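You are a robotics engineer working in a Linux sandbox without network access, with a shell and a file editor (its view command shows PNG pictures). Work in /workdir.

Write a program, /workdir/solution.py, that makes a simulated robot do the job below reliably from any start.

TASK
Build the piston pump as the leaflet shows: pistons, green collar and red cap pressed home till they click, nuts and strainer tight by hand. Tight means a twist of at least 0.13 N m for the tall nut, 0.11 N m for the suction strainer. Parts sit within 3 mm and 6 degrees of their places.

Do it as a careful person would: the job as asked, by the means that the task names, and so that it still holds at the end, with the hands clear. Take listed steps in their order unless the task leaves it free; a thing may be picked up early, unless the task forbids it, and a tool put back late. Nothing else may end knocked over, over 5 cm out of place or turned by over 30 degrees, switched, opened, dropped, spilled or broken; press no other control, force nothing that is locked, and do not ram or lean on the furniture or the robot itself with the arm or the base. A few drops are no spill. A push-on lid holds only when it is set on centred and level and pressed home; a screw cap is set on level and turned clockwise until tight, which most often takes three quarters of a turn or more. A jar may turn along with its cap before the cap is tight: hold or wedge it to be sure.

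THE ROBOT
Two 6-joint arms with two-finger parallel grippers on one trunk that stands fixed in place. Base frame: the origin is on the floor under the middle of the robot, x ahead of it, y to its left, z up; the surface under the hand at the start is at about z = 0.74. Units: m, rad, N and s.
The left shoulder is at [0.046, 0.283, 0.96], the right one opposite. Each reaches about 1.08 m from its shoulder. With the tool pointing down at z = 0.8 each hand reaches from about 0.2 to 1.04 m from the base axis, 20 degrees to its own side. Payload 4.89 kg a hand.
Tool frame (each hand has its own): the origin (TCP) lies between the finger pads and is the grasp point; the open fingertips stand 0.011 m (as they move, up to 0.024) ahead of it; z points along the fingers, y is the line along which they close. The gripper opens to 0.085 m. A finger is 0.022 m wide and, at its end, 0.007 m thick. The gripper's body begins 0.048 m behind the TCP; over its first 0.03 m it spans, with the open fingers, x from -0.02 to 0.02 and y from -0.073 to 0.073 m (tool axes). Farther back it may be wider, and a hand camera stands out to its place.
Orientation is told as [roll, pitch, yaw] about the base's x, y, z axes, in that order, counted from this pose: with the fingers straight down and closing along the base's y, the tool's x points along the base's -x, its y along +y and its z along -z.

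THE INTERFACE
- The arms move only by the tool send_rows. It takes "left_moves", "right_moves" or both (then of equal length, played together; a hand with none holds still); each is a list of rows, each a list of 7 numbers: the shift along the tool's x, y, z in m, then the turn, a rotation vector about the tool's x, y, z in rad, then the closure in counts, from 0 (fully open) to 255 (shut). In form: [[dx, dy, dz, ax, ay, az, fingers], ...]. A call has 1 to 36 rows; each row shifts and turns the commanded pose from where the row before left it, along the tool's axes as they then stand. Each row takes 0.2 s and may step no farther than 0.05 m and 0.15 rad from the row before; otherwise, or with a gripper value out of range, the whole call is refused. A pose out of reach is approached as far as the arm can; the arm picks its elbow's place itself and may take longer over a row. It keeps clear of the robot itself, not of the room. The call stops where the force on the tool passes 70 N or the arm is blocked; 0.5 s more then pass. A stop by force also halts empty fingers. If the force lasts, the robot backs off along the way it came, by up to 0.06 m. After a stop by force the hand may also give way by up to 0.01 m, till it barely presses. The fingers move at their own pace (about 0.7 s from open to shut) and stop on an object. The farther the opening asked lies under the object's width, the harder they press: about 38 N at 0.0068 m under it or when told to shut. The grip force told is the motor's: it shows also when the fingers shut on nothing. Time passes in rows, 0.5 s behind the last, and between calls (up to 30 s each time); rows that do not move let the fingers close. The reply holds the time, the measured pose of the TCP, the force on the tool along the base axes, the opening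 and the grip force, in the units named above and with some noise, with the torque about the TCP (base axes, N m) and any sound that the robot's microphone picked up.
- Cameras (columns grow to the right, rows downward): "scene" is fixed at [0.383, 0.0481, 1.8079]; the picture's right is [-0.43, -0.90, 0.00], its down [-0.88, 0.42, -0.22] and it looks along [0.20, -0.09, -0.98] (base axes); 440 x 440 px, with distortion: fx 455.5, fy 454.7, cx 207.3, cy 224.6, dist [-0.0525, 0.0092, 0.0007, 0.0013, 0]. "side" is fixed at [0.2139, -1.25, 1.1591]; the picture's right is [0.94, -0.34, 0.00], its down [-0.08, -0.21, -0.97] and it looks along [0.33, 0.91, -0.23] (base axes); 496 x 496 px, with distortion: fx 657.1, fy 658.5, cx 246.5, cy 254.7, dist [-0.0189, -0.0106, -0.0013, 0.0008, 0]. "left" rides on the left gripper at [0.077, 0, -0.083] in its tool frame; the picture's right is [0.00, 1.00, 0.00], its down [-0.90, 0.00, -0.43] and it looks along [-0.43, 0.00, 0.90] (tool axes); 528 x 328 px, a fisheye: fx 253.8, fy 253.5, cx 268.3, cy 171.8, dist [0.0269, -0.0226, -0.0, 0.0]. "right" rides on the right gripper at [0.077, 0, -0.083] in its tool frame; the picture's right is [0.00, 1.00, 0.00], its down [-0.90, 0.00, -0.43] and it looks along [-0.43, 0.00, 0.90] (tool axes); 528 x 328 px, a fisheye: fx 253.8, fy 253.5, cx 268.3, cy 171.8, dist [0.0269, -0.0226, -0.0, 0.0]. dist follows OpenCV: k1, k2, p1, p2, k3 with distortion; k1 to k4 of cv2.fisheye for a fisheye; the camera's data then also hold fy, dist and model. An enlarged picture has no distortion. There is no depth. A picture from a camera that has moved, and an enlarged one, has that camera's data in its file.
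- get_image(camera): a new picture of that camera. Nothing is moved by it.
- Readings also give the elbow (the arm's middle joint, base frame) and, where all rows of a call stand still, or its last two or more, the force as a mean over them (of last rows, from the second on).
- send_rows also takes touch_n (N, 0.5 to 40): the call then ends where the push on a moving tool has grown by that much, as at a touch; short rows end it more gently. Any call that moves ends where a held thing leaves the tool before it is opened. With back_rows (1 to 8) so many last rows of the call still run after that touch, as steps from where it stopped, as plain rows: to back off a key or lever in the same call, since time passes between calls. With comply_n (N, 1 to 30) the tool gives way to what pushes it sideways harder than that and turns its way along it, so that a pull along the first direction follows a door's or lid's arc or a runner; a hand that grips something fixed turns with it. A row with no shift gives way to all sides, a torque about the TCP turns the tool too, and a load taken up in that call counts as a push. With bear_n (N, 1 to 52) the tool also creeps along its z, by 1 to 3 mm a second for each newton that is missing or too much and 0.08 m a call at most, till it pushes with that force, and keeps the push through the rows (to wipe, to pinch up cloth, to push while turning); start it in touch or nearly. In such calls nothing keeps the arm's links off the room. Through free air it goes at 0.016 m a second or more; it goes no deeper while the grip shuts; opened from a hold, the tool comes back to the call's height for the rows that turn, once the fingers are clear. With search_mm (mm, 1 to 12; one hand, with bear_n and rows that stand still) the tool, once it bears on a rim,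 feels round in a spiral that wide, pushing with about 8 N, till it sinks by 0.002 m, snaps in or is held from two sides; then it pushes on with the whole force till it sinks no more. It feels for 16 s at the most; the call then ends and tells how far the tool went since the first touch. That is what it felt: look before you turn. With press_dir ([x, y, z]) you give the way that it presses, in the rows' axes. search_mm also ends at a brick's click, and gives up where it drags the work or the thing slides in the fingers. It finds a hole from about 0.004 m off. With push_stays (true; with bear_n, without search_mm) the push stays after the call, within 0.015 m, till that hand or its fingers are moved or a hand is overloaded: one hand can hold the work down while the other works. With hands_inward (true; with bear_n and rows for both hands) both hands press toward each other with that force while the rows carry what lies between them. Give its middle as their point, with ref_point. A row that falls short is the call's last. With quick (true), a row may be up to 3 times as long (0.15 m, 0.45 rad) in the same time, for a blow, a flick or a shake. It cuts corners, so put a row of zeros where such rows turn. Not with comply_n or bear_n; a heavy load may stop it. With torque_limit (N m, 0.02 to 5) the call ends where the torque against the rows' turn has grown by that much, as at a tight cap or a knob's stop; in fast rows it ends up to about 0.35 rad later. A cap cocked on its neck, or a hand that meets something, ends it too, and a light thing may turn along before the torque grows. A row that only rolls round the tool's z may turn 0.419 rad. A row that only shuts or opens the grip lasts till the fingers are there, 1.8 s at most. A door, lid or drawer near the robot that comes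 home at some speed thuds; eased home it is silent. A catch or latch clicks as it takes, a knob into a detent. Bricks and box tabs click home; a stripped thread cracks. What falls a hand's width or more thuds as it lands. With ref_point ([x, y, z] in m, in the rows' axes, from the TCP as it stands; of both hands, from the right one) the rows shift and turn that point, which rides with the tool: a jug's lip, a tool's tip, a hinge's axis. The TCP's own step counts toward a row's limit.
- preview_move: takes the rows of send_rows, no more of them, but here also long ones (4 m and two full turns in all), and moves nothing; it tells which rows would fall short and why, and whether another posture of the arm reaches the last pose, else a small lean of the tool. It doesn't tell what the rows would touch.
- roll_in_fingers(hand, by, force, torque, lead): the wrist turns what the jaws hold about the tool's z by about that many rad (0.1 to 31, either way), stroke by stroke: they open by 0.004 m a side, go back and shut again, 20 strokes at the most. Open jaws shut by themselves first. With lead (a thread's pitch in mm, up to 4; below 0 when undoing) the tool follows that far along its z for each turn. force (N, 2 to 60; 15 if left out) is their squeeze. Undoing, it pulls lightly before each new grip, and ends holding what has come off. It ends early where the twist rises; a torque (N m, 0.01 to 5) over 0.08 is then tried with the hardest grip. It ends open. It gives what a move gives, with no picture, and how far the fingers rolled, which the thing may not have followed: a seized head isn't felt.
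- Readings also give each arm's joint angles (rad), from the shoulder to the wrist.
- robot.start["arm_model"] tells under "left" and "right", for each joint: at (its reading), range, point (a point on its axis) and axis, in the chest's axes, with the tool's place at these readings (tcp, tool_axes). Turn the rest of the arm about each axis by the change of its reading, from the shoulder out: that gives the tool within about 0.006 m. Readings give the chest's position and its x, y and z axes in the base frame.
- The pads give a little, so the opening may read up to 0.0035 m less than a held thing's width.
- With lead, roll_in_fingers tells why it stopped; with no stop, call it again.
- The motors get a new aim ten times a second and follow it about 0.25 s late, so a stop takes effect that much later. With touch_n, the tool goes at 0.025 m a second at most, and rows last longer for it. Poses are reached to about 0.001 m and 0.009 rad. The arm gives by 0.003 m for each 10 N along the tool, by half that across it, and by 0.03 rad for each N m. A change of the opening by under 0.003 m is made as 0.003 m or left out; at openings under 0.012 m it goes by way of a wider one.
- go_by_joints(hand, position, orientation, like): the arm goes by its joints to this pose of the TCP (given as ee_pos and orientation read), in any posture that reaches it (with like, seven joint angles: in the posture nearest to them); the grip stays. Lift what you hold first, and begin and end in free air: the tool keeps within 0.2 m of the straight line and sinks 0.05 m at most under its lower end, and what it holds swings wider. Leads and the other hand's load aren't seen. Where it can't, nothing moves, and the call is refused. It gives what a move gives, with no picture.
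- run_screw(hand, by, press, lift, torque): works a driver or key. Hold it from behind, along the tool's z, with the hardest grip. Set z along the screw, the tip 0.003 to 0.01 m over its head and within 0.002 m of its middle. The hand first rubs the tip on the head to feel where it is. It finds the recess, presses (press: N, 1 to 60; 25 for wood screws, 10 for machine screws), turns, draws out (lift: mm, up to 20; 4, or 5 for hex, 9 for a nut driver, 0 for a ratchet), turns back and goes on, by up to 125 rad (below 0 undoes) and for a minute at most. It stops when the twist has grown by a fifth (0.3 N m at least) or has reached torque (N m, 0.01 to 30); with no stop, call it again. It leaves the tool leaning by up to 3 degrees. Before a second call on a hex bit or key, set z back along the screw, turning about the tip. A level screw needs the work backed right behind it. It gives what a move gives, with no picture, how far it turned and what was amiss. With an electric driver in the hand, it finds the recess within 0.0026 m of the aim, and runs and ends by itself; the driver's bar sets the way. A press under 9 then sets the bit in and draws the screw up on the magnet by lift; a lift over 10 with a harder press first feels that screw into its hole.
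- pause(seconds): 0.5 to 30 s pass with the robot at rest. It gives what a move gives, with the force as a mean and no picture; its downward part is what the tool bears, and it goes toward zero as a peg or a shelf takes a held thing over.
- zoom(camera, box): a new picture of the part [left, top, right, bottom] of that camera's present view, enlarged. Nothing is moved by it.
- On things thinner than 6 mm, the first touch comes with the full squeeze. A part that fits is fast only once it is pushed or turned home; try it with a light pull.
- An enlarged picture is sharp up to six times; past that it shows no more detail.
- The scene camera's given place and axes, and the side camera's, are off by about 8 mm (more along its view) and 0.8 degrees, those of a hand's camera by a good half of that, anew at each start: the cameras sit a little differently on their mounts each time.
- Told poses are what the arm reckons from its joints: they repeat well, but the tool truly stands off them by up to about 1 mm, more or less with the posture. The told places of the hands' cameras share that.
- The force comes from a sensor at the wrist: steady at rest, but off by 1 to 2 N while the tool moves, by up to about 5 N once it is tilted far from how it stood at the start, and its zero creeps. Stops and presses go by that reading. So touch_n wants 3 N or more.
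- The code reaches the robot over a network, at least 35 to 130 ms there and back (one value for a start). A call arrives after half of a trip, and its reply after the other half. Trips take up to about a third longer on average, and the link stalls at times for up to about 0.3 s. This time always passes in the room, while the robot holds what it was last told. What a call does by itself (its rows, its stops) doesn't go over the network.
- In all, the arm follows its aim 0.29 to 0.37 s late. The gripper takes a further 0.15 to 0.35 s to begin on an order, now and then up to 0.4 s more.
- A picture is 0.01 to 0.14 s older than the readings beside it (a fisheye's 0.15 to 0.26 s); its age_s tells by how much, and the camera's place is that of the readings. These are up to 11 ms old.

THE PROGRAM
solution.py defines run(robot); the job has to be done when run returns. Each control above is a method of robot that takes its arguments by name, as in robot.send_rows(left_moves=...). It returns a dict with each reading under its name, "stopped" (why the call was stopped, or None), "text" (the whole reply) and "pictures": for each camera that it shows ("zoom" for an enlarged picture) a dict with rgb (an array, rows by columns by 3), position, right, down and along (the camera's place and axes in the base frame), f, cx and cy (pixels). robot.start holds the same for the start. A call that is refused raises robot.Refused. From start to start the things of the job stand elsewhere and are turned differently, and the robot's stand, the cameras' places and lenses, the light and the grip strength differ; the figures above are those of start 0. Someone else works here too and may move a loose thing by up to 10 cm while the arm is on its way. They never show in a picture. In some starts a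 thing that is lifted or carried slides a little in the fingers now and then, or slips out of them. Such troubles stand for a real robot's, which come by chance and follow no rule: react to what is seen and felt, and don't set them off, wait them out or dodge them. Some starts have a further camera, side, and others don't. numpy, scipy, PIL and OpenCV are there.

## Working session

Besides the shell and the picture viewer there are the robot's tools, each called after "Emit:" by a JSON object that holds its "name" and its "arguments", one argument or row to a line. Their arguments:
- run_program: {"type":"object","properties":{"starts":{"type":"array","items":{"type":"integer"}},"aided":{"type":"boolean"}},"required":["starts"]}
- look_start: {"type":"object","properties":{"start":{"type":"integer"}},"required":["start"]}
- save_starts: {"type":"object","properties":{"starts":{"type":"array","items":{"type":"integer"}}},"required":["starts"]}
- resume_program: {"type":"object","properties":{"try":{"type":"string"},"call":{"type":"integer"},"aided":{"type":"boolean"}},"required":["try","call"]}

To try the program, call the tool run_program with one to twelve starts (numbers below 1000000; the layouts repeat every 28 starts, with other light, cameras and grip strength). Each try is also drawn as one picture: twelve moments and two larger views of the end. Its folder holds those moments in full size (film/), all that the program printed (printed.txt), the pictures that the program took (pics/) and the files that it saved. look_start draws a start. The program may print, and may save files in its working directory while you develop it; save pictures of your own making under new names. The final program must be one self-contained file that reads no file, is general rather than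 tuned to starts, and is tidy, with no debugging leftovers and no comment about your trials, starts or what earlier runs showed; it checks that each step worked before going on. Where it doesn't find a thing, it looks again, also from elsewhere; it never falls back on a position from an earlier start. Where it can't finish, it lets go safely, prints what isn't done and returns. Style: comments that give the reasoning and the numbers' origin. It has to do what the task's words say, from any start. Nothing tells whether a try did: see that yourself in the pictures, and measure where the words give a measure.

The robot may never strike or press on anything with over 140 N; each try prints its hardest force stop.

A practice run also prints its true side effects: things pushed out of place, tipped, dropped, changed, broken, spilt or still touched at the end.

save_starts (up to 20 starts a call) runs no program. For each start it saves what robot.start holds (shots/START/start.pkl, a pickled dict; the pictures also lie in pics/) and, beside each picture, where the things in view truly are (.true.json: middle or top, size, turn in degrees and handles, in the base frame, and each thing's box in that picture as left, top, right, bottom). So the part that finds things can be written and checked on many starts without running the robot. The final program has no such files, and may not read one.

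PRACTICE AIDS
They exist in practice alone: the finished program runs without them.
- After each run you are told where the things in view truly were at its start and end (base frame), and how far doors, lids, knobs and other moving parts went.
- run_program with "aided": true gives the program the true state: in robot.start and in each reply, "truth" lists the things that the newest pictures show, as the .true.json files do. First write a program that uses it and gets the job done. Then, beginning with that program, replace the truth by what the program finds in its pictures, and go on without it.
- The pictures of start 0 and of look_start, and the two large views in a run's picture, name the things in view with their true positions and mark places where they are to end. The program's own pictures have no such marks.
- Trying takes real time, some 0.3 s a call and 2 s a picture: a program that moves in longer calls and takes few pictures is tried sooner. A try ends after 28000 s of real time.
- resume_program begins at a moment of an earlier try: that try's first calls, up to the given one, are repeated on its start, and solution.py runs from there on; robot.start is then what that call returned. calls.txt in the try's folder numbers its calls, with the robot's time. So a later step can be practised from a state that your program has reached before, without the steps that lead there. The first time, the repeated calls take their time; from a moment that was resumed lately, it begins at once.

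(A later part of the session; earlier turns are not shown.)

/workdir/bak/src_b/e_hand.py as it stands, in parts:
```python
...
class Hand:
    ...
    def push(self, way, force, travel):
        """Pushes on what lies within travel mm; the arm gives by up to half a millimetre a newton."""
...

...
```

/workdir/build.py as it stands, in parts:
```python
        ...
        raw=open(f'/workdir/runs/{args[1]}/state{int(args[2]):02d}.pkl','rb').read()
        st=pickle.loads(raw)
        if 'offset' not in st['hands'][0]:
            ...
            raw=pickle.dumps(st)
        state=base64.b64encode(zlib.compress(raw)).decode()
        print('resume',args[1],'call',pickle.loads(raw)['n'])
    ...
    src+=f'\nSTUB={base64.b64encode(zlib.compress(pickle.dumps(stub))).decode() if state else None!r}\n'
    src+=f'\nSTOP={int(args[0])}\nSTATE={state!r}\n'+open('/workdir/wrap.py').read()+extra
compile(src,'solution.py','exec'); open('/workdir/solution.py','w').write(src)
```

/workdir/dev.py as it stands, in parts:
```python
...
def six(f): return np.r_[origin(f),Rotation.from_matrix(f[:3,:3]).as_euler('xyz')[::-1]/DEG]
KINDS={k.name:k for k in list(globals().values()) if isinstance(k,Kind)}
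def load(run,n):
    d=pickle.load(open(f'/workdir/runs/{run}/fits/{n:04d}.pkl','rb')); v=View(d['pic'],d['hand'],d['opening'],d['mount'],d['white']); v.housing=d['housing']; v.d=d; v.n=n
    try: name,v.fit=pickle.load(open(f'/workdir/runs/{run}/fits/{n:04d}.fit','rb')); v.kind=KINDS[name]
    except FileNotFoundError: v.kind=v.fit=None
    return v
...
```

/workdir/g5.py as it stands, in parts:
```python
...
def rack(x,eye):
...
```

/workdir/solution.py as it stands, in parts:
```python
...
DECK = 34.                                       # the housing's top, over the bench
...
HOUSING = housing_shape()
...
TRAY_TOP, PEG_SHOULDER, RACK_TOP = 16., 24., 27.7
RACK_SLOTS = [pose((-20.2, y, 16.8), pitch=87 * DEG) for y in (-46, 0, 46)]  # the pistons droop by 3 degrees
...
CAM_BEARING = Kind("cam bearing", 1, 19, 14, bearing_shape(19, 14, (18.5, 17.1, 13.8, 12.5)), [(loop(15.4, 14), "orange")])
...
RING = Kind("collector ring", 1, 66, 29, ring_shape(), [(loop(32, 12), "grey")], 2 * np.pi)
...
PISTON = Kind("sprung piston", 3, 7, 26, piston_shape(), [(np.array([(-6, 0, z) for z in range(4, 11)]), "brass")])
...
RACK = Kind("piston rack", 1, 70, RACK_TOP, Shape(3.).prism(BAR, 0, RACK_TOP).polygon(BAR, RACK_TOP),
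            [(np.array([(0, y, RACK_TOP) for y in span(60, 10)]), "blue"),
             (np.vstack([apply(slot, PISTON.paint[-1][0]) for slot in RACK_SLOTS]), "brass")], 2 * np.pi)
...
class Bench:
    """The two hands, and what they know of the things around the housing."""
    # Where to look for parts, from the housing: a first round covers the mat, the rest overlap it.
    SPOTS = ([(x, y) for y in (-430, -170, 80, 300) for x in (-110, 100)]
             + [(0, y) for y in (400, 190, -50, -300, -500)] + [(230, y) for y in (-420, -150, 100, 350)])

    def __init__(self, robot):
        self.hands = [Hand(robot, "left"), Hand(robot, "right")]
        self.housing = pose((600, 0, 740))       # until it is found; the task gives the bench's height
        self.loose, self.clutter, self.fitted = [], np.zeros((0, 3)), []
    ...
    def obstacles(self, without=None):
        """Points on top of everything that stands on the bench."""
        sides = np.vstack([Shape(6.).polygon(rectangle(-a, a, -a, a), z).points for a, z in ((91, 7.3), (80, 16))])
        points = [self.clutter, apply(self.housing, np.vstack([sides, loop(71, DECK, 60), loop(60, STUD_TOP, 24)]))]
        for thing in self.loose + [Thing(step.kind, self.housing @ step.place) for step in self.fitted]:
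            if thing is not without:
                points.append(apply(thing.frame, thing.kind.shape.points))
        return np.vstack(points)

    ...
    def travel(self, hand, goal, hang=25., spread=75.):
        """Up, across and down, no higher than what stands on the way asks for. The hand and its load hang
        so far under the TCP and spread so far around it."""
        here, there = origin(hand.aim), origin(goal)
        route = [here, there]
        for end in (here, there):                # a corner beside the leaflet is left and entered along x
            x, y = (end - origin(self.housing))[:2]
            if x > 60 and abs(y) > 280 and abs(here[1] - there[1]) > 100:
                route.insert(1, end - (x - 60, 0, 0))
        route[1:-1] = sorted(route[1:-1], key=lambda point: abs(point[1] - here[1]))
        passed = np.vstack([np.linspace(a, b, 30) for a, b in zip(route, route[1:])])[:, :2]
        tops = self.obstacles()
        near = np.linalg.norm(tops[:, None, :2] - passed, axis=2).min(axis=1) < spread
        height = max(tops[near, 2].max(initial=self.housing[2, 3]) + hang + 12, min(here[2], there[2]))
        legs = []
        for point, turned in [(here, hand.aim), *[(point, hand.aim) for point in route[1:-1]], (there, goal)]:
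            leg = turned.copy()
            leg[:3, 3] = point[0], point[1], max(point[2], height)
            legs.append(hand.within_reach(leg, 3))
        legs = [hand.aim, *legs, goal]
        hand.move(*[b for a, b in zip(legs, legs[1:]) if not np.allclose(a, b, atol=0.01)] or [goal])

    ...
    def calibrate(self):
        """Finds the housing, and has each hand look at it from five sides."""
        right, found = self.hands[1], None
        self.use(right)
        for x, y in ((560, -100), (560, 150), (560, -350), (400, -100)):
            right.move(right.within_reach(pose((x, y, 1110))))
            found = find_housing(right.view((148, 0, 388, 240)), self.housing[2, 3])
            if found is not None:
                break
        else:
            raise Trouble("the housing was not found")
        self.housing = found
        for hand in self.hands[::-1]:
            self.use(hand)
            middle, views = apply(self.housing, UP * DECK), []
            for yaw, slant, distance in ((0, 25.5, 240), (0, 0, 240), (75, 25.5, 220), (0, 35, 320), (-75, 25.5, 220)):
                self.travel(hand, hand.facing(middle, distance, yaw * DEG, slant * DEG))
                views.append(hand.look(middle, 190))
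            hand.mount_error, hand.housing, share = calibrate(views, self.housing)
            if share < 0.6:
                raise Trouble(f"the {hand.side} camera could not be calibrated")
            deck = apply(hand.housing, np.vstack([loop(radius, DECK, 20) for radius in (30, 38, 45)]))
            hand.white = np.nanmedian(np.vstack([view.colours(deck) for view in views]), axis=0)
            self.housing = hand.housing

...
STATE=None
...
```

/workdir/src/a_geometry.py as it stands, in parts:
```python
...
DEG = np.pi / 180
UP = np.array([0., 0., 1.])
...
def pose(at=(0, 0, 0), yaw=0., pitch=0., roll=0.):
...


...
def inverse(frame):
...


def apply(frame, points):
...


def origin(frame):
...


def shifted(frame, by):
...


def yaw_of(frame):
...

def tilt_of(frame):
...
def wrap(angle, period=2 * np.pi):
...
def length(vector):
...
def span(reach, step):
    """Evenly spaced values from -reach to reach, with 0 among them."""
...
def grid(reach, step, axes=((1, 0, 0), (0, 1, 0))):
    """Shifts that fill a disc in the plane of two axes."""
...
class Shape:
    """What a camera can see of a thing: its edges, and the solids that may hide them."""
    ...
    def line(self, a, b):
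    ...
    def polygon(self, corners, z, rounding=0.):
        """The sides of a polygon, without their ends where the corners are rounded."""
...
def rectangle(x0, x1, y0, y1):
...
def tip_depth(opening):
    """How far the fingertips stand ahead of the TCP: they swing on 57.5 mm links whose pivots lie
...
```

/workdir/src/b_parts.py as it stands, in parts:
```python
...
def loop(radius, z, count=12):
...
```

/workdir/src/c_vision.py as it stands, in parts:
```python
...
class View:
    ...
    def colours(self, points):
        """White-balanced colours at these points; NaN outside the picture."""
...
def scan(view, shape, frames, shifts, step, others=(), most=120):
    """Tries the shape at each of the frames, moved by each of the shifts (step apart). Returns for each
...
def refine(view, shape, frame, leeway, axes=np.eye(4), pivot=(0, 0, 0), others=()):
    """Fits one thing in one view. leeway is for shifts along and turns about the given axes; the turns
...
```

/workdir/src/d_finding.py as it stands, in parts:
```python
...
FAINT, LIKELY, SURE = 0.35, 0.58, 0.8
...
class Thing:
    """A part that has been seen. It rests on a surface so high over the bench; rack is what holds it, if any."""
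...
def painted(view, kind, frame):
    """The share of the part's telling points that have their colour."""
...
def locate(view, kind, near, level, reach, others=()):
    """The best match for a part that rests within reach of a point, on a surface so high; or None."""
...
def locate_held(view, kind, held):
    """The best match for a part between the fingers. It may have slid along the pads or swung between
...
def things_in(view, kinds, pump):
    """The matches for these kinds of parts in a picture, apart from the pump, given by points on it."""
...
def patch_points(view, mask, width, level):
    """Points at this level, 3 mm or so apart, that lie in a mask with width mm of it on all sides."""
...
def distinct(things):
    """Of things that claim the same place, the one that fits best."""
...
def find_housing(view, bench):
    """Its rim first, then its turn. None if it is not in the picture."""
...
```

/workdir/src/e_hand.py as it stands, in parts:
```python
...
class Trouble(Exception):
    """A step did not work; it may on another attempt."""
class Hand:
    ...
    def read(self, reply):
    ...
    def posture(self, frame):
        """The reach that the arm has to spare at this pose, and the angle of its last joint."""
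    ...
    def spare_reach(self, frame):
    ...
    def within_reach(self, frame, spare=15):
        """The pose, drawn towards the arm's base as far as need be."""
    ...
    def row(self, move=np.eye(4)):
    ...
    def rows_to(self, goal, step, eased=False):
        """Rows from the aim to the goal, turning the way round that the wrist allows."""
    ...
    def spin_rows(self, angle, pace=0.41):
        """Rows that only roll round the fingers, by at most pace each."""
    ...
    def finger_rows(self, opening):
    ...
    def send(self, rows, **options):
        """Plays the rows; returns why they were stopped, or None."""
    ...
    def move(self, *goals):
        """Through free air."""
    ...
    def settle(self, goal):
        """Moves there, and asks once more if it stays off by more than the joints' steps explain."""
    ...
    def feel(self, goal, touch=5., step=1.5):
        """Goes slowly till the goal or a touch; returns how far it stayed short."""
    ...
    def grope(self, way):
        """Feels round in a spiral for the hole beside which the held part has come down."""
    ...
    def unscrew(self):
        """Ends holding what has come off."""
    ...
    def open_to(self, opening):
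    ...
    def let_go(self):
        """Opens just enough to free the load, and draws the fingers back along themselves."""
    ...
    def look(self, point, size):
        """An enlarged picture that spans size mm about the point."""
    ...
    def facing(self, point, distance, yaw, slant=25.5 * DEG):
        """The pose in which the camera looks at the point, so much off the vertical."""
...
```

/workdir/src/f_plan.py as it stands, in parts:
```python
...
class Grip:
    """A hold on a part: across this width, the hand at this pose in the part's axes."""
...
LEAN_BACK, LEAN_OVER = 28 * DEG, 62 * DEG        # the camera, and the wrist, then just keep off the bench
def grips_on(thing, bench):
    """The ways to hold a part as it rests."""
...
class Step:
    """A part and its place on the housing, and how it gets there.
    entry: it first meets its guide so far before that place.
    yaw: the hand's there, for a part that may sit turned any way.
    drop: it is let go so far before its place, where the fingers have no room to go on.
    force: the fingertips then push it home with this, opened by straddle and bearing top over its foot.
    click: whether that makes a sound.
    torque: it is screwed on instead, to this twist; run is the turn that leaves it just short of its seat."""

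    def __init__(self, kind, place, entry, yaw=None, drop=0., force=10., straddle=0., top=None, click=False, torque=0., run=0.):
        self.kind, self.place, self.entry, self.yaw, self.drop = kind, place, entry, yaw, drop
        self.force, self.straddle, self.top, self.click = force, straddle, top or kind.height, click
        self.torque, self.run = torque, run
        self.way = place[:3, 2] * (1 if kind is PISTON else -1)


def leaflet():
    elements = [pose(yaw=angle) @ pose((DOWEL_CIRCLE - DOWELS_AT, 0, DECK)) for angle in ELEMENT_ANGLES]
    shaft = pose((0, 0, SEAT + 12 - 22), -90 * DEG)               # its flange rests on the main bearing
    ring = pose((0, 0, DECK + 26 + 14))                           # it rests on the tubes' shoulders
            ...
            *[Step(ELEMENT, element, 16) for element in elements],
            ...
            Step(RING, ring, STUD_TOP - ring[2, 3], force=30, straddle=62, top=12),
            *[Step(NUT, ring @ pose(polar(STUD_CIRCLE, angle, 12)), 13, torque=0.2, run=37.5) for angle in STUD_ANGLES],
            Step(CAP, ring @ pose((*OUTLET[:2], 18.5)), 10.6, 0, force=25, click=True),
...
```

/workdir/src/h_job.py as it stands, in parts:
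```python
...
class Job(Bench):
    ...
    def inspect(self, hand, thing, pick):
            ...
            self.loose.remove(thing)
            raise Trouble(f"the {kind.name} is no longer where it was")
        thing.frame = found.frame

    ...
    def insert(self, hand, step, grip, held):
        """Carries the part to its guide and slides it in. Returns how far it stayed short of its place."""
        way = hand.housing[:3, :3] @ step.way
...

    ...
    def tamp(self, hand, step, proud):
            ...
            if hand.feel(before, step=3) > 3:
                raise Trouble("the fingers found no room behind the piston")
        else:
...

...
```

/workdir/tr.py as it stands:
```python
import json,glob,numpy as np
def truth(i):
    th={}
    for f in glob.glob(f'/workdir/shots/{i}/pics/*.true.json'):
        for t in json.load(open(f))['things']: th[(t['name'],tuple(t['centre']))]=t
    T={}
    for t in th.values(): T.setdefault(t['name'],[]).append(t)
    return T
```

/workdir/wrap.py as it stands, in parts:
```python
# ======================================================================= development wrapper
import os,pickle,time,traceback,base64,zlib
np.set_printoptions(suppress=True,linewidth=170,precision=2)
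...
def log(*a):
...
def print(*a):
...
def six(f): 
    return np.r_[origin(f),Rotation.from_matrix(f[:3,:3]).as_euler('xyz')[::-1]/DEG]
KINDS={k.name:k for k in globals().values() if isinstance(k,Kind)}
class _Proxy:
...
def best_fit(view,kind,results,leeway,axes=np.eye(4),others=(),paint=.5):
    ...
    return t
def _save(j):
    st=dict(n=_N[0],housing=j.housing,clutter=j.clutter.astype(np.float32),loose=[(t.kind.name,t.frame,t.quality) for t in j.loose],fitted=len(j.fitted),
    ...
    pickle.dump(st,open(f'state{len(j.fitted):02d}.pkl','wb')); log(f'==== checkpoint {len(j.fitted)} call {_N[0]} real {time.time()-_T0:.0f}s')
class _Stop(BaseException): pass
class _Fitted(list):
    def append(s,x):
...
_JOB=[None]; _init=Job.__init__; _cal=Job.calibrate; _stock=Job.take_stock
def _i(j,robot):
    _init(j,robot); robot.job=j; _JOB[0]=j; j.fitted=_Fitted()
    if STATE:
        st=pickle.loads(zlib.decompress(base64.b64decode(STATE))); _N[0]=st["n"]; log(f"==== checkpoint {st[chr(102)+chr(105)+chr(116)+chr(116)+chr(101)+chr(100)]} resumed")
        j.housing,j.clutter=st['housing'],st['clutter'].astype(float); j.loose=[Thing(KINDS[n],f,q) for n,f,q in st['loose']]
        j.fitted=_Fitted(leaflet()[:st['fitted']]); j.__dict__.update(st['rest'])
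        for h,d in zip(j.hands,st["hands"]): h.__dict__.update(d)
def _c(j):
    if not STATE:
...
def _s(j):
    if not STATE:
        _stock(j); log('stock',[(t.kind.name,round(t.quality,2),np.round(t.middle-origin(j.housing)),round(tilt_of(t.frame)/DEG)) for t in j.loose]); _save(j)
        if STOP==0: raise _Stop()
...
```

```bash
cd /workdir && python3 - <<'E'
s=open('src/f_plan.py').read()
s=s.replace("run is the turn that leaves it just short of its seat","run is the turn that takes it to its seat").replace("run=37.5","run=39").replace("run=15","run=20")
open('src/f_plan.py','w').write(s)
E
cat > src/g_cell.py <<'E'

# ------------------------------------------------------------------------- moving about the bench

def thinned(points, step):
    return np.unique(np.round(points / step), axis=0) * step


class Bench:
    """The two hands, and what they know of the things around the housing."""
    # Where to look for parts, from the housing: a first round covers the mat, the rest overlap it.
    SPOTS = ([(x, y) for y in (300, 80, -170, -430) for x in (100, -110)]
             + [(0, y) for y in (-500, -300, -50, 190, 450)] + [(230, y) for y in (350, 100, -150, -420)])

    def __init__(self, robot):
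        self.hands = [Hand(robot, "left"), Hand(robot, "right")]
        self.active = self.hands[1]
        self.housing = pose((600, 0, 740))       # until it is found; the task gives the bench's height
        self.loose, self.fitted, self.slots = [], [], list(RACK_SLOTS)
        self.blue, self.bare = np.zeros((0, 3)), np.zeros((0, 3))     # points on tray and rack; on free mat
        self.leaflet = np.inf                    # the x of its foot

    # ---- what is in the way

    def pump(self):
        """Points on the housing, its fixture and all that has been fitted, in the housing's axes."""
        fixture = [Shape(6.).polygon(rectangle(-a, a, -a, a), z).points for a, z in ((91, 7.3), (80, 16))]
        return np.vstack([*fixture, HOUSING.points, *[apply(step.place, step.kind.shape.points) for step in self.fitted]])

    def obstacles(self, without=None):
        """Points on top of everything that stands on the bench."""
        things = [apply(thing.frame, thing.kind.shape.points) for thing in self.loose if thing is not without]
        return np.vstack([self.blue, apply(self.housing, self.pump()), *things])

    def room(self, frame, opening, obstacles):
        """How far the hand, coming down along its fingers to this pose, keeps from the obstacles. Its outline
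        was measured: fingers 22 by 8 mm for the last 18 mm, widening to the knuckles; camera; body."""
        x, y, z = apply(inverse(frame), obstacles).T
        rise = z + tip_depth(opening)
        fingers = np.max([np.abs(x) - np.interp(rise, [18, 36, 38], [11, 13.5, 19.5]),
                          np.abs(y) - opening / 2 - np.interp(rise, [18, 48, 75], [8, 31, 42]), -rise], axis=0)
        camera = np.max([np.abs(x + 83) - 20, np.abs(y) - 20, 77 - z], axis=0)
        return float(np.min([fingers, camera, np.maximum(np.hypot(x, y) - 58, 80 - z)]))

    def strain(self, hand, frame, opening=0., obstacles=None):
        """How awkward a pose is for the hand; infinite if it cannot be taken."""
        spare, twist = hand.posture(frame)
        spare = min(spare, hand.spare_reach(shifted(frame, UP * 50)))
        # The leaflet is a card some 0.45 m wide that leans back by a fifth of its height.
        x, y, z = apply(frame, [(-103, 0, 83), (0, 75, 55), (0, -75, 55), *loop(55, 260, 8)]).T
        hits = (x > self.leaflet + (z - self.housing[2, 3]) / 5 - 5) & (np.abs(y - self.housing[1, 3]) < 300)
        # Leaning far over towards the robot, the forearm would come down to the bench.
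        folded = tilt_of(frame) > 35 * DEG and frame[0, 2] < 0.49 * np.sin(tilt_of(frame))
        if spare < 3 or abs(twist) > hand.WOUND + 3 * DEG or hits.any() or folded:
            return np.inf
        room = 8 if obstacles is None else min(self.room(frame, opening, obstacles), 8)
        return np.inf if room < 0 else 8 - room + 2 - min(spare, 100) / 50 + 0.5 * abs(twist) + 0.3 * abs(yaw_of(frame))

    def around(self, point, without=None):
        """The obstacles near a point, continued down to the bench for the sake of a leaning hand."""
        tops = self.obstacles(without)
        tops = tops[np.linalg.norm((tops - point)[:, :2], axis=1) < 330]
        points = np.vstack([tops, *[thinned(tops, 3) - UP * depth for depth in range(15, 120, 15)]])
        return points[points[:, 2] > self.housing[2, 3]]

    def travel(self, hand, goal):
        """Up, across and down, no higher than what stands on the way asks for."""
        hang, spread = 25, 75 + 300 * np.sin(max(tilt_of(hand.aim), tilt_of(goal)))
        if hand.load:
            hang, spread = max(32, length(origin(hand.load.frame))), spread + hand.load.kind.radius
        here, there = origin(hand.aim), origin(goal)
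        corners = []
        for end in (here, there):                # a corner beside the leaflet is left and entered along x
            x, y = (end - origin(self.housing))[:2]
            if x > 60 and abs(y) > 280 and abs(here[1] - there[1]) > 100:
                corners.append(end - (x - 60, 0, 0))
        route = [here, *corners, there]
        passed = np.vstack([np.linspace(a, b, 30) for a, b in zip(route, route[1:])])
        tops = self.obstacles()
        near = cKDTree(passed[:, :2]).query(tops[:, :2])[0] < spread
        height = max(tops[near, 2].max(initial=self.housing[2, 3]) + hang + 12, min(here[2], there[2]))
        legs = [hand.aim]
        for point, turned in zip(route, [hand.aim] * (len(route) - 1) + [goal]):
            legs.append(hand.within_reach(shifted(turned, np.r_[point[:2], max(point[2], height)] - origin(turned)), 3))
        hand.move(*[b for a, b in zip(legs, legs[1:] + [goal]) if not np.allclose(a, b, atol=0.01)] or [goal])

    def rest(self, hand):
        """Sends a hand out of the way, high up on its own side."""
        aside = pose((400, hand.sign * 550, 1050))
        if length(origin(hand.aim) - origin(aside)) > 20:
            self.travel(hand, aside)

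    def use(self, hand):
        self.rest(self.hands[hand is self.hands[0]])
        self.active = hand

    def nearest_hand(self, frame):
        """The hand in use if it gets there with ease, else the one that has more reach to spare."""
        return max(self.hands, key=lambda hand: min(hand.spare_reach(frame), 100) + 30 * (hand is self.active)
                   + min(hand.sign * frame[1, 3] + 150, 0))

    # ---- looking

    def calibrate(self):
        """Finds the housing, and has each hand look at it from five sides."""
        right, found = self.hands[1], None
        self.use(right)
        for x, y in ((560, -100), (560, 150), (560, -350), (400, -100)):
            right.move(right.within_reach(pose((x, y, 1110))))
            found = find_housing(right.view((148, 0, 388, 240)), self.housing[2, 3])
            if found is not None:
                break
        else:
            raise Trouble("the housing was not found")
        self.housing = found
        for hand in self.hands[::-1]:
            self.use(hand)
            middle, views = apply(self.housing, UP * DECK), []
            for yaw, slant, distance in ((0, 25.5, 240), (0, 0, 240), (75, 25.5, 220), (0, 35, 320), (-75, 25.5, 220)):
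                self.travel(hand, hand.facing(middle, distance, yaw * DEG, slant * DEG))
                views.append(hand.look(middle, 190))
            hand.mount_error, hand.housing, share = calibrate(views, self.housing)
            if share < 0.6:
                raise Trouble(f"the {hand.side} camera could not be calibrated")
            deck = apply(hand.housing, np.vstack([loop(radius, DECK, 20) for radius in (30, 38, 45)]))
            hand.white = np.nanmedian(np.vstack([view.colours(deck) for view in views]), axis=0)
            self.housing = hand.housing

    def survey(self, spot, kinds, least=FAINT):
        """Looks at 0.36 m of the bench about a spot, told from the housing, and notes what is there."""
        point = origin(self.housing) + (*spot, 0)
        # The hand stays upright, 0.32 m over the bench, and never goes farther ahead than the housing's rim.
        frame = pose(point + (min(-8, 60 - spot[0]), 0, 320))
        hand = self.nearest_hand(frame)
        self.use(hand)
        self.travel(hand, hand.within_reach(frame))
        hand.open_to(85)
        view = hand.look(point, 360)
        things = [thing for thing in things_in(view, kinds, apply(hand.housing, self.pump())) if thing.quality > least]
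        self.loose = distinct(self.loose + things)
        names = view.names()
        self.blue = thinned(np.vstack([self.blue, patch_points(view, names == "blue", 1, TRAY_TOP)]), (3, 3, 0.5))
        self.bare = thinned(np.vstack([self.bare, patch_points(view, names == "mat", 25, 0)]), (30, 30, 20))
        # A wide patch behind the housing that is no mat is the leaflet.
        for x, y, _ in patch_points(view, names != "mat", 25, 0) - origin(self.housing):
            if x > 170 and abs(y) < 150:
                self.leaflet = min(self.leaflet, self.housing[0, 3] + x - 25)

    def known(self, kind):
        things = [thing for thing in self.loose if thing.kind is kind]
        if kind is PISTON:
            things += [Thing(PISTON, rack.frame @ slot, rack.quality, rack=rack) for rack in self.known(RACK) for slot in self.slots]
        return things

    def missing(self):
        had = [thing.kind for kind in KINDS for thing in self.known(kind) if thing.quality > LIKELY]
        had += [step.kind for step in self.fitted]
        return [kind for kind in KINDS if had.count(kind) < kind.count]

    def take_stock(self):
        for spot in self.SPOTS[:8]:
            self.survey(spot, [kind for kind in KINDS if kind is not PISTON], LIKELY)
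        for spot in self.SPOTS[8:]:
            if self.missing():
                self.survey(spot, self.missing())

    def inspect(self, hand, thing, yaw):
        """Looks closely at a part, from two sides if need be, and corrects its pose. Forgets it if it is gone."""
        kind, obstacles = thing.kind, self.around(thing.middle)
        top = apply(thing.frame, kind.shape.points)[:, 2].max()
        over = [hand.within_reach(pose((*thing.middle[:2], top + 50 + 1.5 * max(kind.radius, 20) + higher), turn), 8)
                for turn in (yaw, 0) for higher in (0, 30, 60)]
        over = [frame for frame in over if self.strain(hand, frame) < np.inf and self.room(frame, 85, obstacles) > 8]
        self.use(hand)
        for frame in [*over[:1], hand.facing(thing.middle, 250, 0, 10 * DEG)]:
            self.travel(hand, frame)
            hand.open_to(85)
            view = hand.look(thing.middle, max(85, 2.6 * kind.radius, 1.6 * kind.height))
            found = locate(view, kind, thing.middle, thing.level, 10)
            if found and found.quality > LIKELY:
                thing.frame, thing.quality = found.frame, found.quality
                if kind is RACK:
                    self.slots = [slot for slot in RACK_SLOTS if painted(view, PISTON, thing.frame @ slot) > 0.5]
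                return True
        self.loose.remove(thing)
        return False

    def built(self, hand):
        return [(step.kind.shape, hand.housing @ step.place) for step in self.fitted]

    def oversee(self, hand):
        """Brings the camera over the pump. The housing has some play in its fixture and shifts under a push."""
        middle = apply(hand.housing, UP * DECK)
        self.travel(hand, hand.facing(middle, 240, 0))
        hand.open_to(85)
        share, found = refine(hand.look(middle, 190), HOUSING, hand.housing, [2, 2, 0, 0, 0, 0.02], others=self.built(hand))
        if share > 0.5:
            change = inverse(hand.housing) @ found
            for each in self.hands:
                each.housing = each.housing @ change
            self.housing = hand.housing
E
cat > src/h_fetch.py <<'E'

# ------------------------------------------------------------------------------- fetching a part

class Fetcher(Bench):
    GAP = 4.                                     # between a pad and the part, before the fingers close

    def placing(self, hand, step, grip):
        """The hand's pose that puts the part, so held, in its place."""
        place, turn = hand.housing @ step.place, yaw_of(grip.frame)
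        if step.torque:                          # with the wrist wound back for a first stroke
            place = pose(origin(place), hand.WOUND - 10 * DEG - hand.twist(pose(origin(place))) - turn)
        elif step.yaw is not None:
            place = pose(origin(place), yaw_of(hand.housing) + step.yaw - turn)
        return place @ grip.frame

    def picks(self, thing):
        """The ways to pick a part up as (strain, hand, grip), the easiest first."""
        obstacles = self.around(thing.middle, without=thing.rack or thing)
        ways = [(self.strain(hand, thing.frame @ grip.frame, grip.width + 2 * self.GAP, obstacles) + (hand is not self.active), hand, grip)
                for hand in self.hands for grip in grips_on(thing, hand.housing[2, 3])]
        return sorted([way for way in ways if way[0] < np.inf], key=lambda way: way[0])

    def direct(self, thing, step):
        """The easiest (strain, hand, grip) that takes the part straight to its place, or None."""
        ways = [(strain + self.strain(hand, shifted(self.placing(hand, step, grip), UP * step.entry)) + 10 * abs(grip.frame[1, 2]), hand, grip)
                for strain, hand, grip in ([] if thing.askew else self.picks(thing))]
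        return min([way for way in ways if way[0] < np.inf], key=lambda way: way[0], default=None)

    def rests_for(self, hand, grip, attitude, near, without=None):
        """Poses of this attitude on the free mat in which the hand can put the part down, the nearest first."""
        room = cKDTree(self.obstacles(without)[:, :2]).query(self.bare[:, :2])[0]
        spots = self.bare[room > grip.kind.radius + 30, :2]
        for spot in sorted(spots, key=lambda spot: length(spot - near[:2])):
            rests = [pose((*spot, hand.housing[2, 3]), turn) @ attitude for turn in span(np.pi, 30 * DEG)[1:]]
            rest = min(rests, key=lambda rest: self.strain(hand, rest @ grip.frame))
            if self.strain(hand, rest @ grip.frame) < np.inf:
                if self.strain(hand, rest @ grip.frame, grip.width + 7, self.around(origin(rest), without)) < np.inf:
                    yield rest

    def plan(self, thing, step):
        """The hand and grip to pick a part with, and where to put it down first if it cannot go straight to
        its place: because it lies on its side, or is out of reach of the hand that gets to the pump."""
        way = self.direct(thing, step)
        if way:
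            return *way[1:], None
        kind, picks = thing.kind, self.picks(thing)
        as_it_lies = shifted(thing.frame, -np.r_[thing.middle[:2], self.housing[2, 3] + thing.level])
        for attitude, will_do in ((kind.rests[0][0], lambda moved: self.direct(moved, step)),
                                  (as_it_lies, lambda moved: any(tilt_of(grip.frame) < 80 * DEG for *_, grip in self.picks(moved)))):
            for _, hand, grip in picks[:6]:
                if tilt_of(attitude @ grip.frame) < LEAN_OVER + 18 * DEG:
                    for rest in self.rests_for(hand, grip, attitude, thing.middle, thing):
                        if will_do(Thing(kind, rest)):
                            return hand, grip, rest
        return None, None, None

    def grasp(self, hand, thing, grip):
        """Lowers the open fingers round a part and closes them."""
        kind, pick = thing.kind, thing.frame @ grip.frame
        before = pick @ pose(UP * grip.rise())
        hand.open_to(grip.width + 2 * self.GAP)
        if tilt_of(pick) > 5 * DEG:
            self.travel(hand, before)
        hand.settle(before)
        self.loose = [other for other in self.loose if other is not thing]
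        if kind is not PISTON:                   # of a piston the fingers now hide too much
            view = hand.look(thing.middle, max(85, 2.6 * kind.radius))
            if scan(view, kind.shape, [thing.frame], grid(1.4, 0.7), 0.7)[0][0] < 0.3:
                raise Trouble(f"the {kind.name} is no longer where it was")
        if hand.feel(pick, step=3) > 1.5:
            raise Trouble(f"the fingers met something on their way to the {kind.name}")
        # The hand has arrived a little off, which counts except across the pads: they centre the part.
        miss = inverse(pick) @ hand.pose
        hand.load = Grip(kind, grip.width, grip.frame @ shifted(miss, (0, -miss[1, 3], 0)))
        hand.open_to(0)
        if thing.rack:
            if hand.feel(shifted(hand.aim, -17 * thing.frame[:3, 2]), touch=10, step=3) > 3:
                hand.let_go()
                raise Trouble("the piston did not come out of the rack")
            hand.clear = hand.aim

    def put_down(self, hand, rest):
        kind, goal = hand.load.kind, rest @ hand.load.frame
        self.travel(hand, shifted(goal, UP * 20))
        hand.feel(shifted(goal, -UP * 5), step=3)
        self.loose.append(Thing(kind, rest))
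        hand.let_go()

    def fetch(self, step):
        """Finds a part for this step and picks it up; returns the hand that holds it."""
        kind, spots, seen, misses = step.kind, list(self.SPOTS), None, 0
        for _ in range(60):
            things = self.known(kind)
            if not things:
                if not spots:
                    break
                self.survey(spots.pop(0), self.missing())
                continue
            thing = max(things, key=lambda thing: (thing.quality > LIKELY, -(self.direct(thing, step) or [99])[0]))
            hand, grip, rest = self.plan(thing, step)
            looker, target = hand or self.nearest_hand(pose(thing.middle)), thing.rack or thing
            if seen != (looker, target):         # a hand goes by its own camera only
                seen = looker, target
                if not self.inspect(looker, target, yaw_of(thing.frame @ grip.frame) if grip else 0) and misses < 3:
                    misses += 1
                    self.survey((thing.middle - origin(self.housing))[:2], self.missing())
            elif hand is None:
                raise Trouble(f"the fingers have no way to get at the {kind.name}")
            else:
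                self.grasp(hand, thing, grip)
                if rest is None:
                    return hand
                self.put_down(hand, rest)
                seen = None
        raise Trouble(f"no {kind.name} was found")
E
rm src/h_job.py; cat > src/i_job.py <<'E'

# ------------------------------------------------------------------------------------ the assembly

class Job(Fetcher):
    PITCH = 1.5 / (2 * np.pi)                    # of the threads, in mm a radian
    STROKE = 300 * DEG                           # five flats of a nut, and within the wrist's range

    def __init__(self, robot):
        super().__init__(robot)
        self.refused = robot.Refused
        self.screwed = {}                        # for each step on a thread: hand, grip, flats' yaw, turn so far

    # ---- putting in

    def measure(self, hand):
        """Looks whether the part has slid or swung in the fingers. One picture tells little along its line
        of sight, so the hold is taken as it was picked unless a shift shows across that line."""
        grip, kind = hand.load, hand.load.kind
        believed = Thing(kind, hand.pose @ inverse(grip.frame))
        view = hand.look(believed.middle, max(2.6 * kind.radius, 1.4 * kind.height, 50) + 12)
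        found = locate_held(view, kind, inverse(grip.frame))
        if found and found.quality > LIKELY:
            sight = (believed.middle - view.eye) / length(believed.middle - view.eye)
            swing = np.arccos(min(found.frame[:3, 2] @ believed.frame[:3, 2], 1))
            if length(np.cross(found.middle - believed.middle, sight)) > 0.8 or swing > 3.5 * DEG:
                grip.frame = inverse(found.frame) @ hand.pose

    def insert(self, hand, step):
        """Carries the part to its guide and slides it in. Returns how far it stayed short of its place."""
        way = hand.housing[:3, :3] @ step.way
        # The cam bearing has to pass over the shaft's end before it gets to the cam.
        start = -way * (step.entry + 3 + 26 * (step.kind is CAM_BEARING))
        self.travel(hand, shifted(self.placing(hand, step, hand.load), start + UP * (25 if step.kind is PISTON else 5)))
        for _ in range(3):
            self.measure(hand)
            goal = self.placing(hand, step, hand.load)
            hand.settle(shifted(goal, start))
            proud = hand.feel(shifted(goal, -way * step.drop), touch=7) + step.drop
            if step.torque and proud < step.entry and self.start_thread(hand, step):
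                return proud
            if not step.torque and abs(proud - step.entry) < 2.5:
                hand.grope(way)
                proud = (origin(goal) - origin(hand.pose)) @ way
            if not step.torque and proud < step.entry - 2.5:
                return proud
            hand.move(shifted(goal, start))
        raise Trouble(f"the {step.kind.name} does not go into its place")

    def tamp(self, hand, step, proud, force):
        """Pushes a part home with the fingertips, for friction alone bears less than a click takes. Returns
        how far they then feel it short of its place."""
        place, way = hand.housing @ step.place, hand.housing[:3, :3] @ step.way
        if step.kind is PISTON:                  # with the side of the shut fingers, leaning clear of the studs
            home = place @ pose(pitch=-90 * DEG) @ pose((-11, 0, -5), 0, -5 * DEG) @ pose(UP * tip_depth(0))
        else:                                    # the tips touch 1 mm before their measured depth
            home = pose(apply(place, UP * (step.top + tip_depth(step.straddle) + 1)), yaw_of(hand.aim) * (step.kind is not RING))
        before = shifted(home, -way * (max(proud, 0) + 4))
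        hand.move(shifted(before, UP * 18 * (step.kind is PISTON)))
        hand.open_to(step.straddle)
        if step.kind is PISTON and hand.feel(before, step=3) > 3:
            raise Trouble("the fingers found no room behind the piston")
        beyond = 3 + force / 2                   # the arm gives by up to half a millimetre a newton
        proud = hand.feel(shifted(home, way * beyond), touch=force) - beyond
        hand.move(before)
        return proud

    def seat(self, hand, step, proud):
        """It is home if it is felt at its depth, and, where it is to click, has been heard to."""
        for harder in (0, 8):
            proud = self.tamp(hand, step, proud, step.force + harder)
            if abs(proud) < 2 and (not step.click or "snap" in hand.sounds or harder):
                return
        raise Trouble(f"the {step.kind.name} is {proud:.0f} mm short of its place")

    # ---- screwing on

    def start_thread(self, hand, step):
        """Gives the part a first stroke about its own axis, lightly pressed on. Returns whether it then
        stands a light pull."""
        axis, first = hand.housing @ step.place, shifted(hand.aim, -UP * 1.2)
        turns = np.linspace(0, self.STROKE - 12 * DEG, 7)[1:]
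        before = hand.twist(hand.pose)
        hand.send([row for turn in turns for row in
                   hand.rows_to(axis @ pose(-UP * self.PITCH * turn, -turn) @ inverse(axis) @ first, 2)], torque_limit=0.15)
        turned = before - hand.twist(hand.pose)
        if hand.feel(shifted(hand.aim, UP * 7), touch=6) < 3:
            return False
        low = hand.pose[2, 3] - axis[2, 3] + self.PITCH * turned
        self.screwed[step] = Thread(hand, hand.load, yaw_of(hand.pose), low, turned)
        hand.load = None
        return True

    def wound_back(self, step):
        """The pose in which the hand takes the part by its flats with the wrist wound far back."""
        thread = self.screwed[step]
        hand = thread.hand
        frame = pose(apply(hand.housing @ step.place, UP * (thread.height - self.PITCH * thread.turned)), thread.yaw)
        return frame @ pose(yaw=(hand.WOUND - hand.twist(frame)) // (60 * DEG) * 60 * DEG)

    def stroke(self, step, angle, pace, **options):
        thread = self.screwed[step]
        turned = thread.hand.turn(min(angle, thread.hand.twist(thread.hand.aim) + thread.hand.WOUND), pace, **options)
        thread.turned, thread.yaw = thread.turned + turned, yaw_of(thread.hand.pose)
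        return turned

    def regrip(self, step, opening):
        """Opens, winds back, and closes to this opening."""
        thread = self.screwed[step]
        hand, goal = thread.hand, self.wound_back(step)
        hand.send(hand.finger_rows(thread.grip.width + 9) + hand.spin_rows(hand.twist(goal) - hand.twist(hand.aim))
                  + hand.rows_to(goal, 5) + [hand.row()] + hand.finger_rows(opening))

    def run_down(self, step):
        """Spins the part down with a light grip, to just short of its seat: the ring rests on three tubes
        between the studs, and would tip under one nut that is down before the others."""
        thread, stalls = self.screwed[step], 0
        while thread.turned < step.run - 1.8 and stalls < 3:
            self.regrip(step, thread.grip.width - 3)
            stalls += self.stroke(step, min(self.STROKE, step.run - 1.5 - thread.turned), 0.41, torque_limit=0.15) < 0.7
        if thread.turned < step.run - 7:
            thread.hand.unscrew()
            thread.hand.load = self.screwed.pop(step).grip
            raise Trouble(f"the {step.kind.name} binds on its thread")
        self.leave(step)

    def leave(self, step):
        thread = self.screwed[step]
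        thread.hand.load = thread.grip
        thread.hand.let_go()

    def tighten(self, step):
        """Turns the part with the hardest grip till the wrist reads its twist. Returns how far it went."""
        thread = self.screwed[step]
        hand, before = thread.hand, thread.turned
        self.use(hand)
        hand.open_to(thread.grip.width + 9)
        self.travel(hand, shifted(self.wound_back(step), UP * thread.grip.rise()))
        if hand.feel(self.wound_back(step), step=3) > 1.5:
            raise Trouble(f"the fingers met something on their way to the {step.kind.name}")
        slack = hand.torque
        hand.open_to(0)
        for _ in range(12):
            # The seat takes 0.06 N m a degree, so it is neared slowly and then tried in steps of a degree or so.
            for _ in range(8):
                self.stroke(step, 0.022, 1)
                if hand.torque - slack > step.torque:
                    self.leave(step)
                    return thread.turned - before
                if hand.torque - slack < 0.07 and thread.turned - before > 0.1:
                    break
            if hand.twist(hand.aim) < 0.5 - hand.WOUND:
                self.regrip(step, 0)
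            self.stroke(step, 2, 0.03, torque_limit=0.1)
        self.leave(step)
        raise Trouble(f"the {step.kind.name} does not get tight")

    def tighten_all(self, steps):
        """In rounds, since the ring rocks: till none of them turns any more."""
        for _ in range(5):
            if max([self.tighten(step) for step in steps]) < 0.2 or len(steps) == 1:
                return
        raise Trouble(f"the {steps[0].kind.name}s do not stay tight")

    # ---- the steps, and what to do when one goes wrong

    def fit(self, step):
        if step not in self.screwed:
            hand = self.fetch(step)
            hand.sounds = ""
            proud = self.insert(hand, step)
            if not step.torque:
                hand.let_go()
                return self.seat(hand, step, proud)
            self.run_down(step)
        alike = [other for other in self.screwed if other.kind is step.kind]
        if len(alike) == step.kind.count:
            self.tighten_all(alike[::-1])

    def clear_hand(self):
        """Backs the hand in use out of where it is, and puts down what it may still hold."""
        hand = self.active
        grip, hand.load = hand.load, None
        if grip:
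            hand.send([hand.row()] * 3)          # empty fingers now shut
            hand.load = Grip(grip.kind, hand.opening, grip.frame) if hand.opening > 3 else None
        if length(origin(hand.clear) - origin(hand.pose)) < 70:
            hand.move(hand.clear)
        if hand.load:
            for rest in self.rests_for(hand, hand.load, grip.kind.rests[0][0], origin(hand.pose)):
                return self.put_down(hand, rest)

    def on_its_guide(self, hand, step):
        """How far a part that has been left in its place is seen short of it; None if it is not there."""
        self.oversee(hand)
        kind, place, way = step.kind, hand.housing @ step.place, hand.housing[:3, :3] @ step.way
        view = hand.look(apply(place, kind.middle), max(70, 2.7 * kind.radius))
        others = [(HOUSING, hand.housing), *self.built(hand)]
        turns = np.arange(0, kind.period, 6 * DEG) if step.yaw is not None and kind.period else [0]
        shifts = np.vstack([grid(1, 0.5) - way * proud for proud in np.arange(-2, step.entry + 1)])
        results = scan(view, kind.shape, [place @ pose(yaw=turn) for turn in turns], shifts, 0.6, others)
        found = best_fit(view, kind, results[:2], [0.3, 0.3, 2, 0.02, 0.02, 0.05], others=others)
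        return (origin(place) - origin(found.frame)) @ way if found and found.quality > LIKELY else None

    def recover(self, step):
        """Takes stock after a mishap. Returns whether the step could be finished as things were left."""
        hand, where = self.active, origin(self.active.pose) - origin(self.housing)
        self.clear_hand()
        if step in self.screwed or step.kind not in self.missing() + [PISTON]:
            return False
        if length(where[:2]) < 90 and not step.torque:
            proud = self.on_its_guide(hand, step)
            if proud is not None:
                self.travel(hand, pose(apply(hand.housing @ step.place, UP * step.top) + UP * (proud + 40), yaw_of(hand.housing @ step.place)))
                self.seat(hand, step, proud)
                return True
        self.survey(where[:2], self.missing())
        return False

    def persist(self, action, mend):
        for attempt in range(7):
            try:
                return attempt and mend() or action()
            except (Trouble, self.refused) as trouble:
                print(f"Attempt {attempt + 1}: {trouble}.")
                last = trouble
        raise Trouble(str(last))

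    def build(self):
        self.persist(self.calibrate, self.clear_hand)
        self.persist(self.take_stock, self.clear_hand)
        for step in leaflet()[len(self.fitted):]:
            self.persist(lambda: self.fit(step), lambda: self.recover(step))
            self.fitted.append(step)
            self.persist(lambda: self.oversee(self.active), self.clear_hand)

    def finish(self):
        self.clear_hand()
        for hand in sorted(self.hands, key=lambda hand: hand is not self.active):
            self.rest(hand)


class Thread:
    """A part on its thread: the hand and grip that turn it, the yaw of its flats, how high over its place
    the hand held it when it caught, and how far it has been turned since."""

    def __init__(self, hand, grip, yaw, height, turned):
        self.hand, self.grip, self.yaw, self.height, self.turned = hand, grip, yaw, height, turned


def run(robot):
    job = Job(robot)
    for part in (job.build, job.finish):
        try:
            part()
        except (Trouble, robot.Refused) as trouble:
            print(f"Given up: {trouble}.")
    left = [step.kind.name for step in leaflet()[len(job.fitted):]]
    print("Not done: " + ", ".join(left) + "." if left else "The pump is built.")
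E
python3 - <<'E'
s=open('/workdir/wrap.py').read()
s=s.replace("KINDS={k.name:k for k in globals().values() if isinstance(k,Kind)}","NAMED={k.name:k for k in KINDS}")
a=s.index('def _save(j):'); b=s.index('class _Stop')
s=s[:a]+'''_STEPS=leaflet(); leaflet=lambda:_STEPS
class _P(pickle.Pickler):
    def persistent_id(s,o):
        if isinstance(o,Kind): return ('kind',o.name)
        if isinstance(o,Step): return ('step',_STEPS.index(o))
        if isinstance(o,Hand): return ('hand',_JOB[0].hands.index(o))
        if isinstance(o,(Thing,Grip,Thread)): return (type(o).__name__,o.__dict__)
class _U(pickle.Unpickler):
    def persistent_load(s,p):
        if p[0]=='kind': return NAMED[p[1]]
        if p[0]=='step': return _STEPS[p[1]]
        if p[0]=='hand': return _JOB[0].hands[p[1]]
        o=object.__new__(globals()[p[0]]); o.__dict__.update(p[1]); return o
def _save(j):
    st=dict(hands=[{k:v for k,v in h.__dict__.items() if k!='robot'} for h in j.hands],fitted=len(j.fitted),
            rest={k:v for k,v in j.__dict__.items() if k not in('hands','fitted','refused')})
    b=io.BytesIO(); _P(b).dump(st)
    pickle.dump(dict(n=_N[0],blob=b.getvalue()),open(f'state{len(j.fitted):02d}.pkl','wb')); log(f'==== checkpoint {len(j.fitted)} call {_N[0]} real {time.time()-_T0:.0f}s')
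'''+s[b:]
s=s.replace('import os,pickle','import io,os,pickle')
a=s.index('    if STATE:\n        st='); b=s.index('def _c(j)')
s=s[:a]+'''    if STATE:
        st=pickle.loads(zlib.decompress(base64.b64decode(STATE))); _N[0]=st["n"]; st=_U(io.BytesIO(st['blob'])).load(); log('==== checkpoint',st['fitted'],'resumed')
        j.fitted=_Fitted(leaflet()[:st['fitted']]); j.__dict__.update(st['rest'])
        for h,d in zip(j.hands,st["hands"]): h.__dict__.update(d)
'''+s[b:]
s=s.replace("round(tilt_of(t.frame)/DEG)) for t in j.loose]); _save(j)","round(tilt_of(t.frame)/DEG)) for t in j.loose],'leaflet',j.leaflet-j.housing[0,3]); _save(j)")
s+='''
def _trace(cls,name,show=lambda r,*a:r):
    f=getattr(cls,name)
    def g(j,*a,**k):
        r=f(j,*a,**k); log(f'   <{name}>',show(r,*a)); return r
    setattr(cls,name,g)
_trace(Job,'tamp',lambda r,h,s,*a:(s.kind.name,round(r,1),h.sounds)); _trace(Job,'insert',lambda r,h,s:(s.kind.name,round(r,1)))
_trace(Job,'tighten',lambda r,s:(round(r,2),round(_JOB[0].screwed[s].turned,2))); _trace(Job,'start_thread'); _trace(Job,'on_its_guide')
_trace(Job,'measure',lambda r,h:six(inverse(h.load.frame))); _trace(Job,'grasp',lambda r,h,t,g:(t.kind.name,six(inverse(h.load.frame))))
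_trace(Job,'plan',lambda r,t,s:(t.kind.name,r[0] and r[0].side,r[1] and six(t.frame@r[1].frame)[3:],None if r[2] is None else six(inverse(_JOB[0].housing)@r[2])))
_trace(Job,'survey',lambda r,sp,k,*a:(np.round(sp),[(t.kind.name,round(t.quality,2),np.round(t.middle-origin(_JOB[0].housing)),round(tilt_of(t.frame)/DEG)) for t in _JOB[0].loose if t.kind in k] if len(k)<5 else ''))
'''
open('/workdir/wrap.py','w').write(s)
s=open('/workdir/build.py').read()
a=s.index("        st=pickle.loads(raw)"); b=s.index("        state=base64")
s=s[:a]+s[b:]
open('/workdir/build.py','w').write(s)
s=open('/workdir/dev.py').read()
s=s.replace("KINDS={k.name:k for k in list(globals().values()) if isinstance(k,Kind)}","NAMED={k.name:k for k in KINDS}").replace("KINDS[name]","NAMED[name]").replace("d['mount'],d['white']); v.housing=d['housing'];","d['mount'],d['white'],d['housing']);")
open('/workdir/dev.py','w').write(s)
E
./build.py 19 && python3 -c "
from tr import *
T=truth(0)
for k,v in T.items(): print(k,v[0])
"
```

```text
main bearing {'name': 'main bearing', 'centre': [0.609, 0.325, 0.746], 'size': [0.042, 0.042, 0.012], 'yaw': -16.0, 'tilt': 0, 'foot_top_z': [0.74, 0.752], 'box': [309, 134, 338, 163]}
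camshaft {'name': 'camshaft', 'centre': [0.755, -0.184, 0.772], 'size': [0.031, 0.031, 0.064], 'yaw': -125.0, 'tilt': 0, 'foot_top_z': [0.74, 0.804], 'box': [56, 209, 81, 238]}
cam bearing {'name': 'cam bearing', 'centre': [0.463, 0.159, 0.747], 'size': [0.038, 0.038, 0.014], 'yaw': 38.0, 'tilt': 0, 'foot_top_z': [0.74, 0.754], 'box': [192, 35, 224, 64]}
pump element {'name': 'pump element', 'centre': [0.506, 0.086, 0.753], 'size': [0.026, 0.03, 0.032], 'yaw': 172.0, 'tilt': 90, 'foot_top_z': [0.74, 0.766], 'box': [145, 70, 173, 99]}
transfer tube {'name': 'transfer tube', 'centre': [0.571, -0.22, 0.755], 'size': [0.015, 0.015, 0.03], 'yaw': -106.0, 'tilt': 0, 'foot_top_z': [0.74, 0.77], 'box': [28, 133, 40, 144]}
collector ring {'name': 'collector ring', 'centre': [0.687, -0.418, 0.755], 'size': [0.132, 0.132, 0.029], 'yaw': -175.0, 'tilt': 0, 'foot_top_z': [0.74, 0.769], 'box': [-5, 159, 26, 210]}
sprung piston {'name': 'sprung piston', 'centre': [0.735, 0.266, 0.758], 'size': [0.014, 0.014, 0.026], 'yaw': -90.0, 'tilt': 93, 'foot_top_z': [0.75, 0.765], 'box': [279, 213, 288, 223]}
tall nut {'name': 'tall nut', 'centre': [0.644, -0.224, 0.762], 'size': [0.02, 0.017, 0.012], 'yaw': -84.0, 'tilt': 0, 'foot_top_z': [0.756, 0.768], 'box': [37, 168, 45, 178]}
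```

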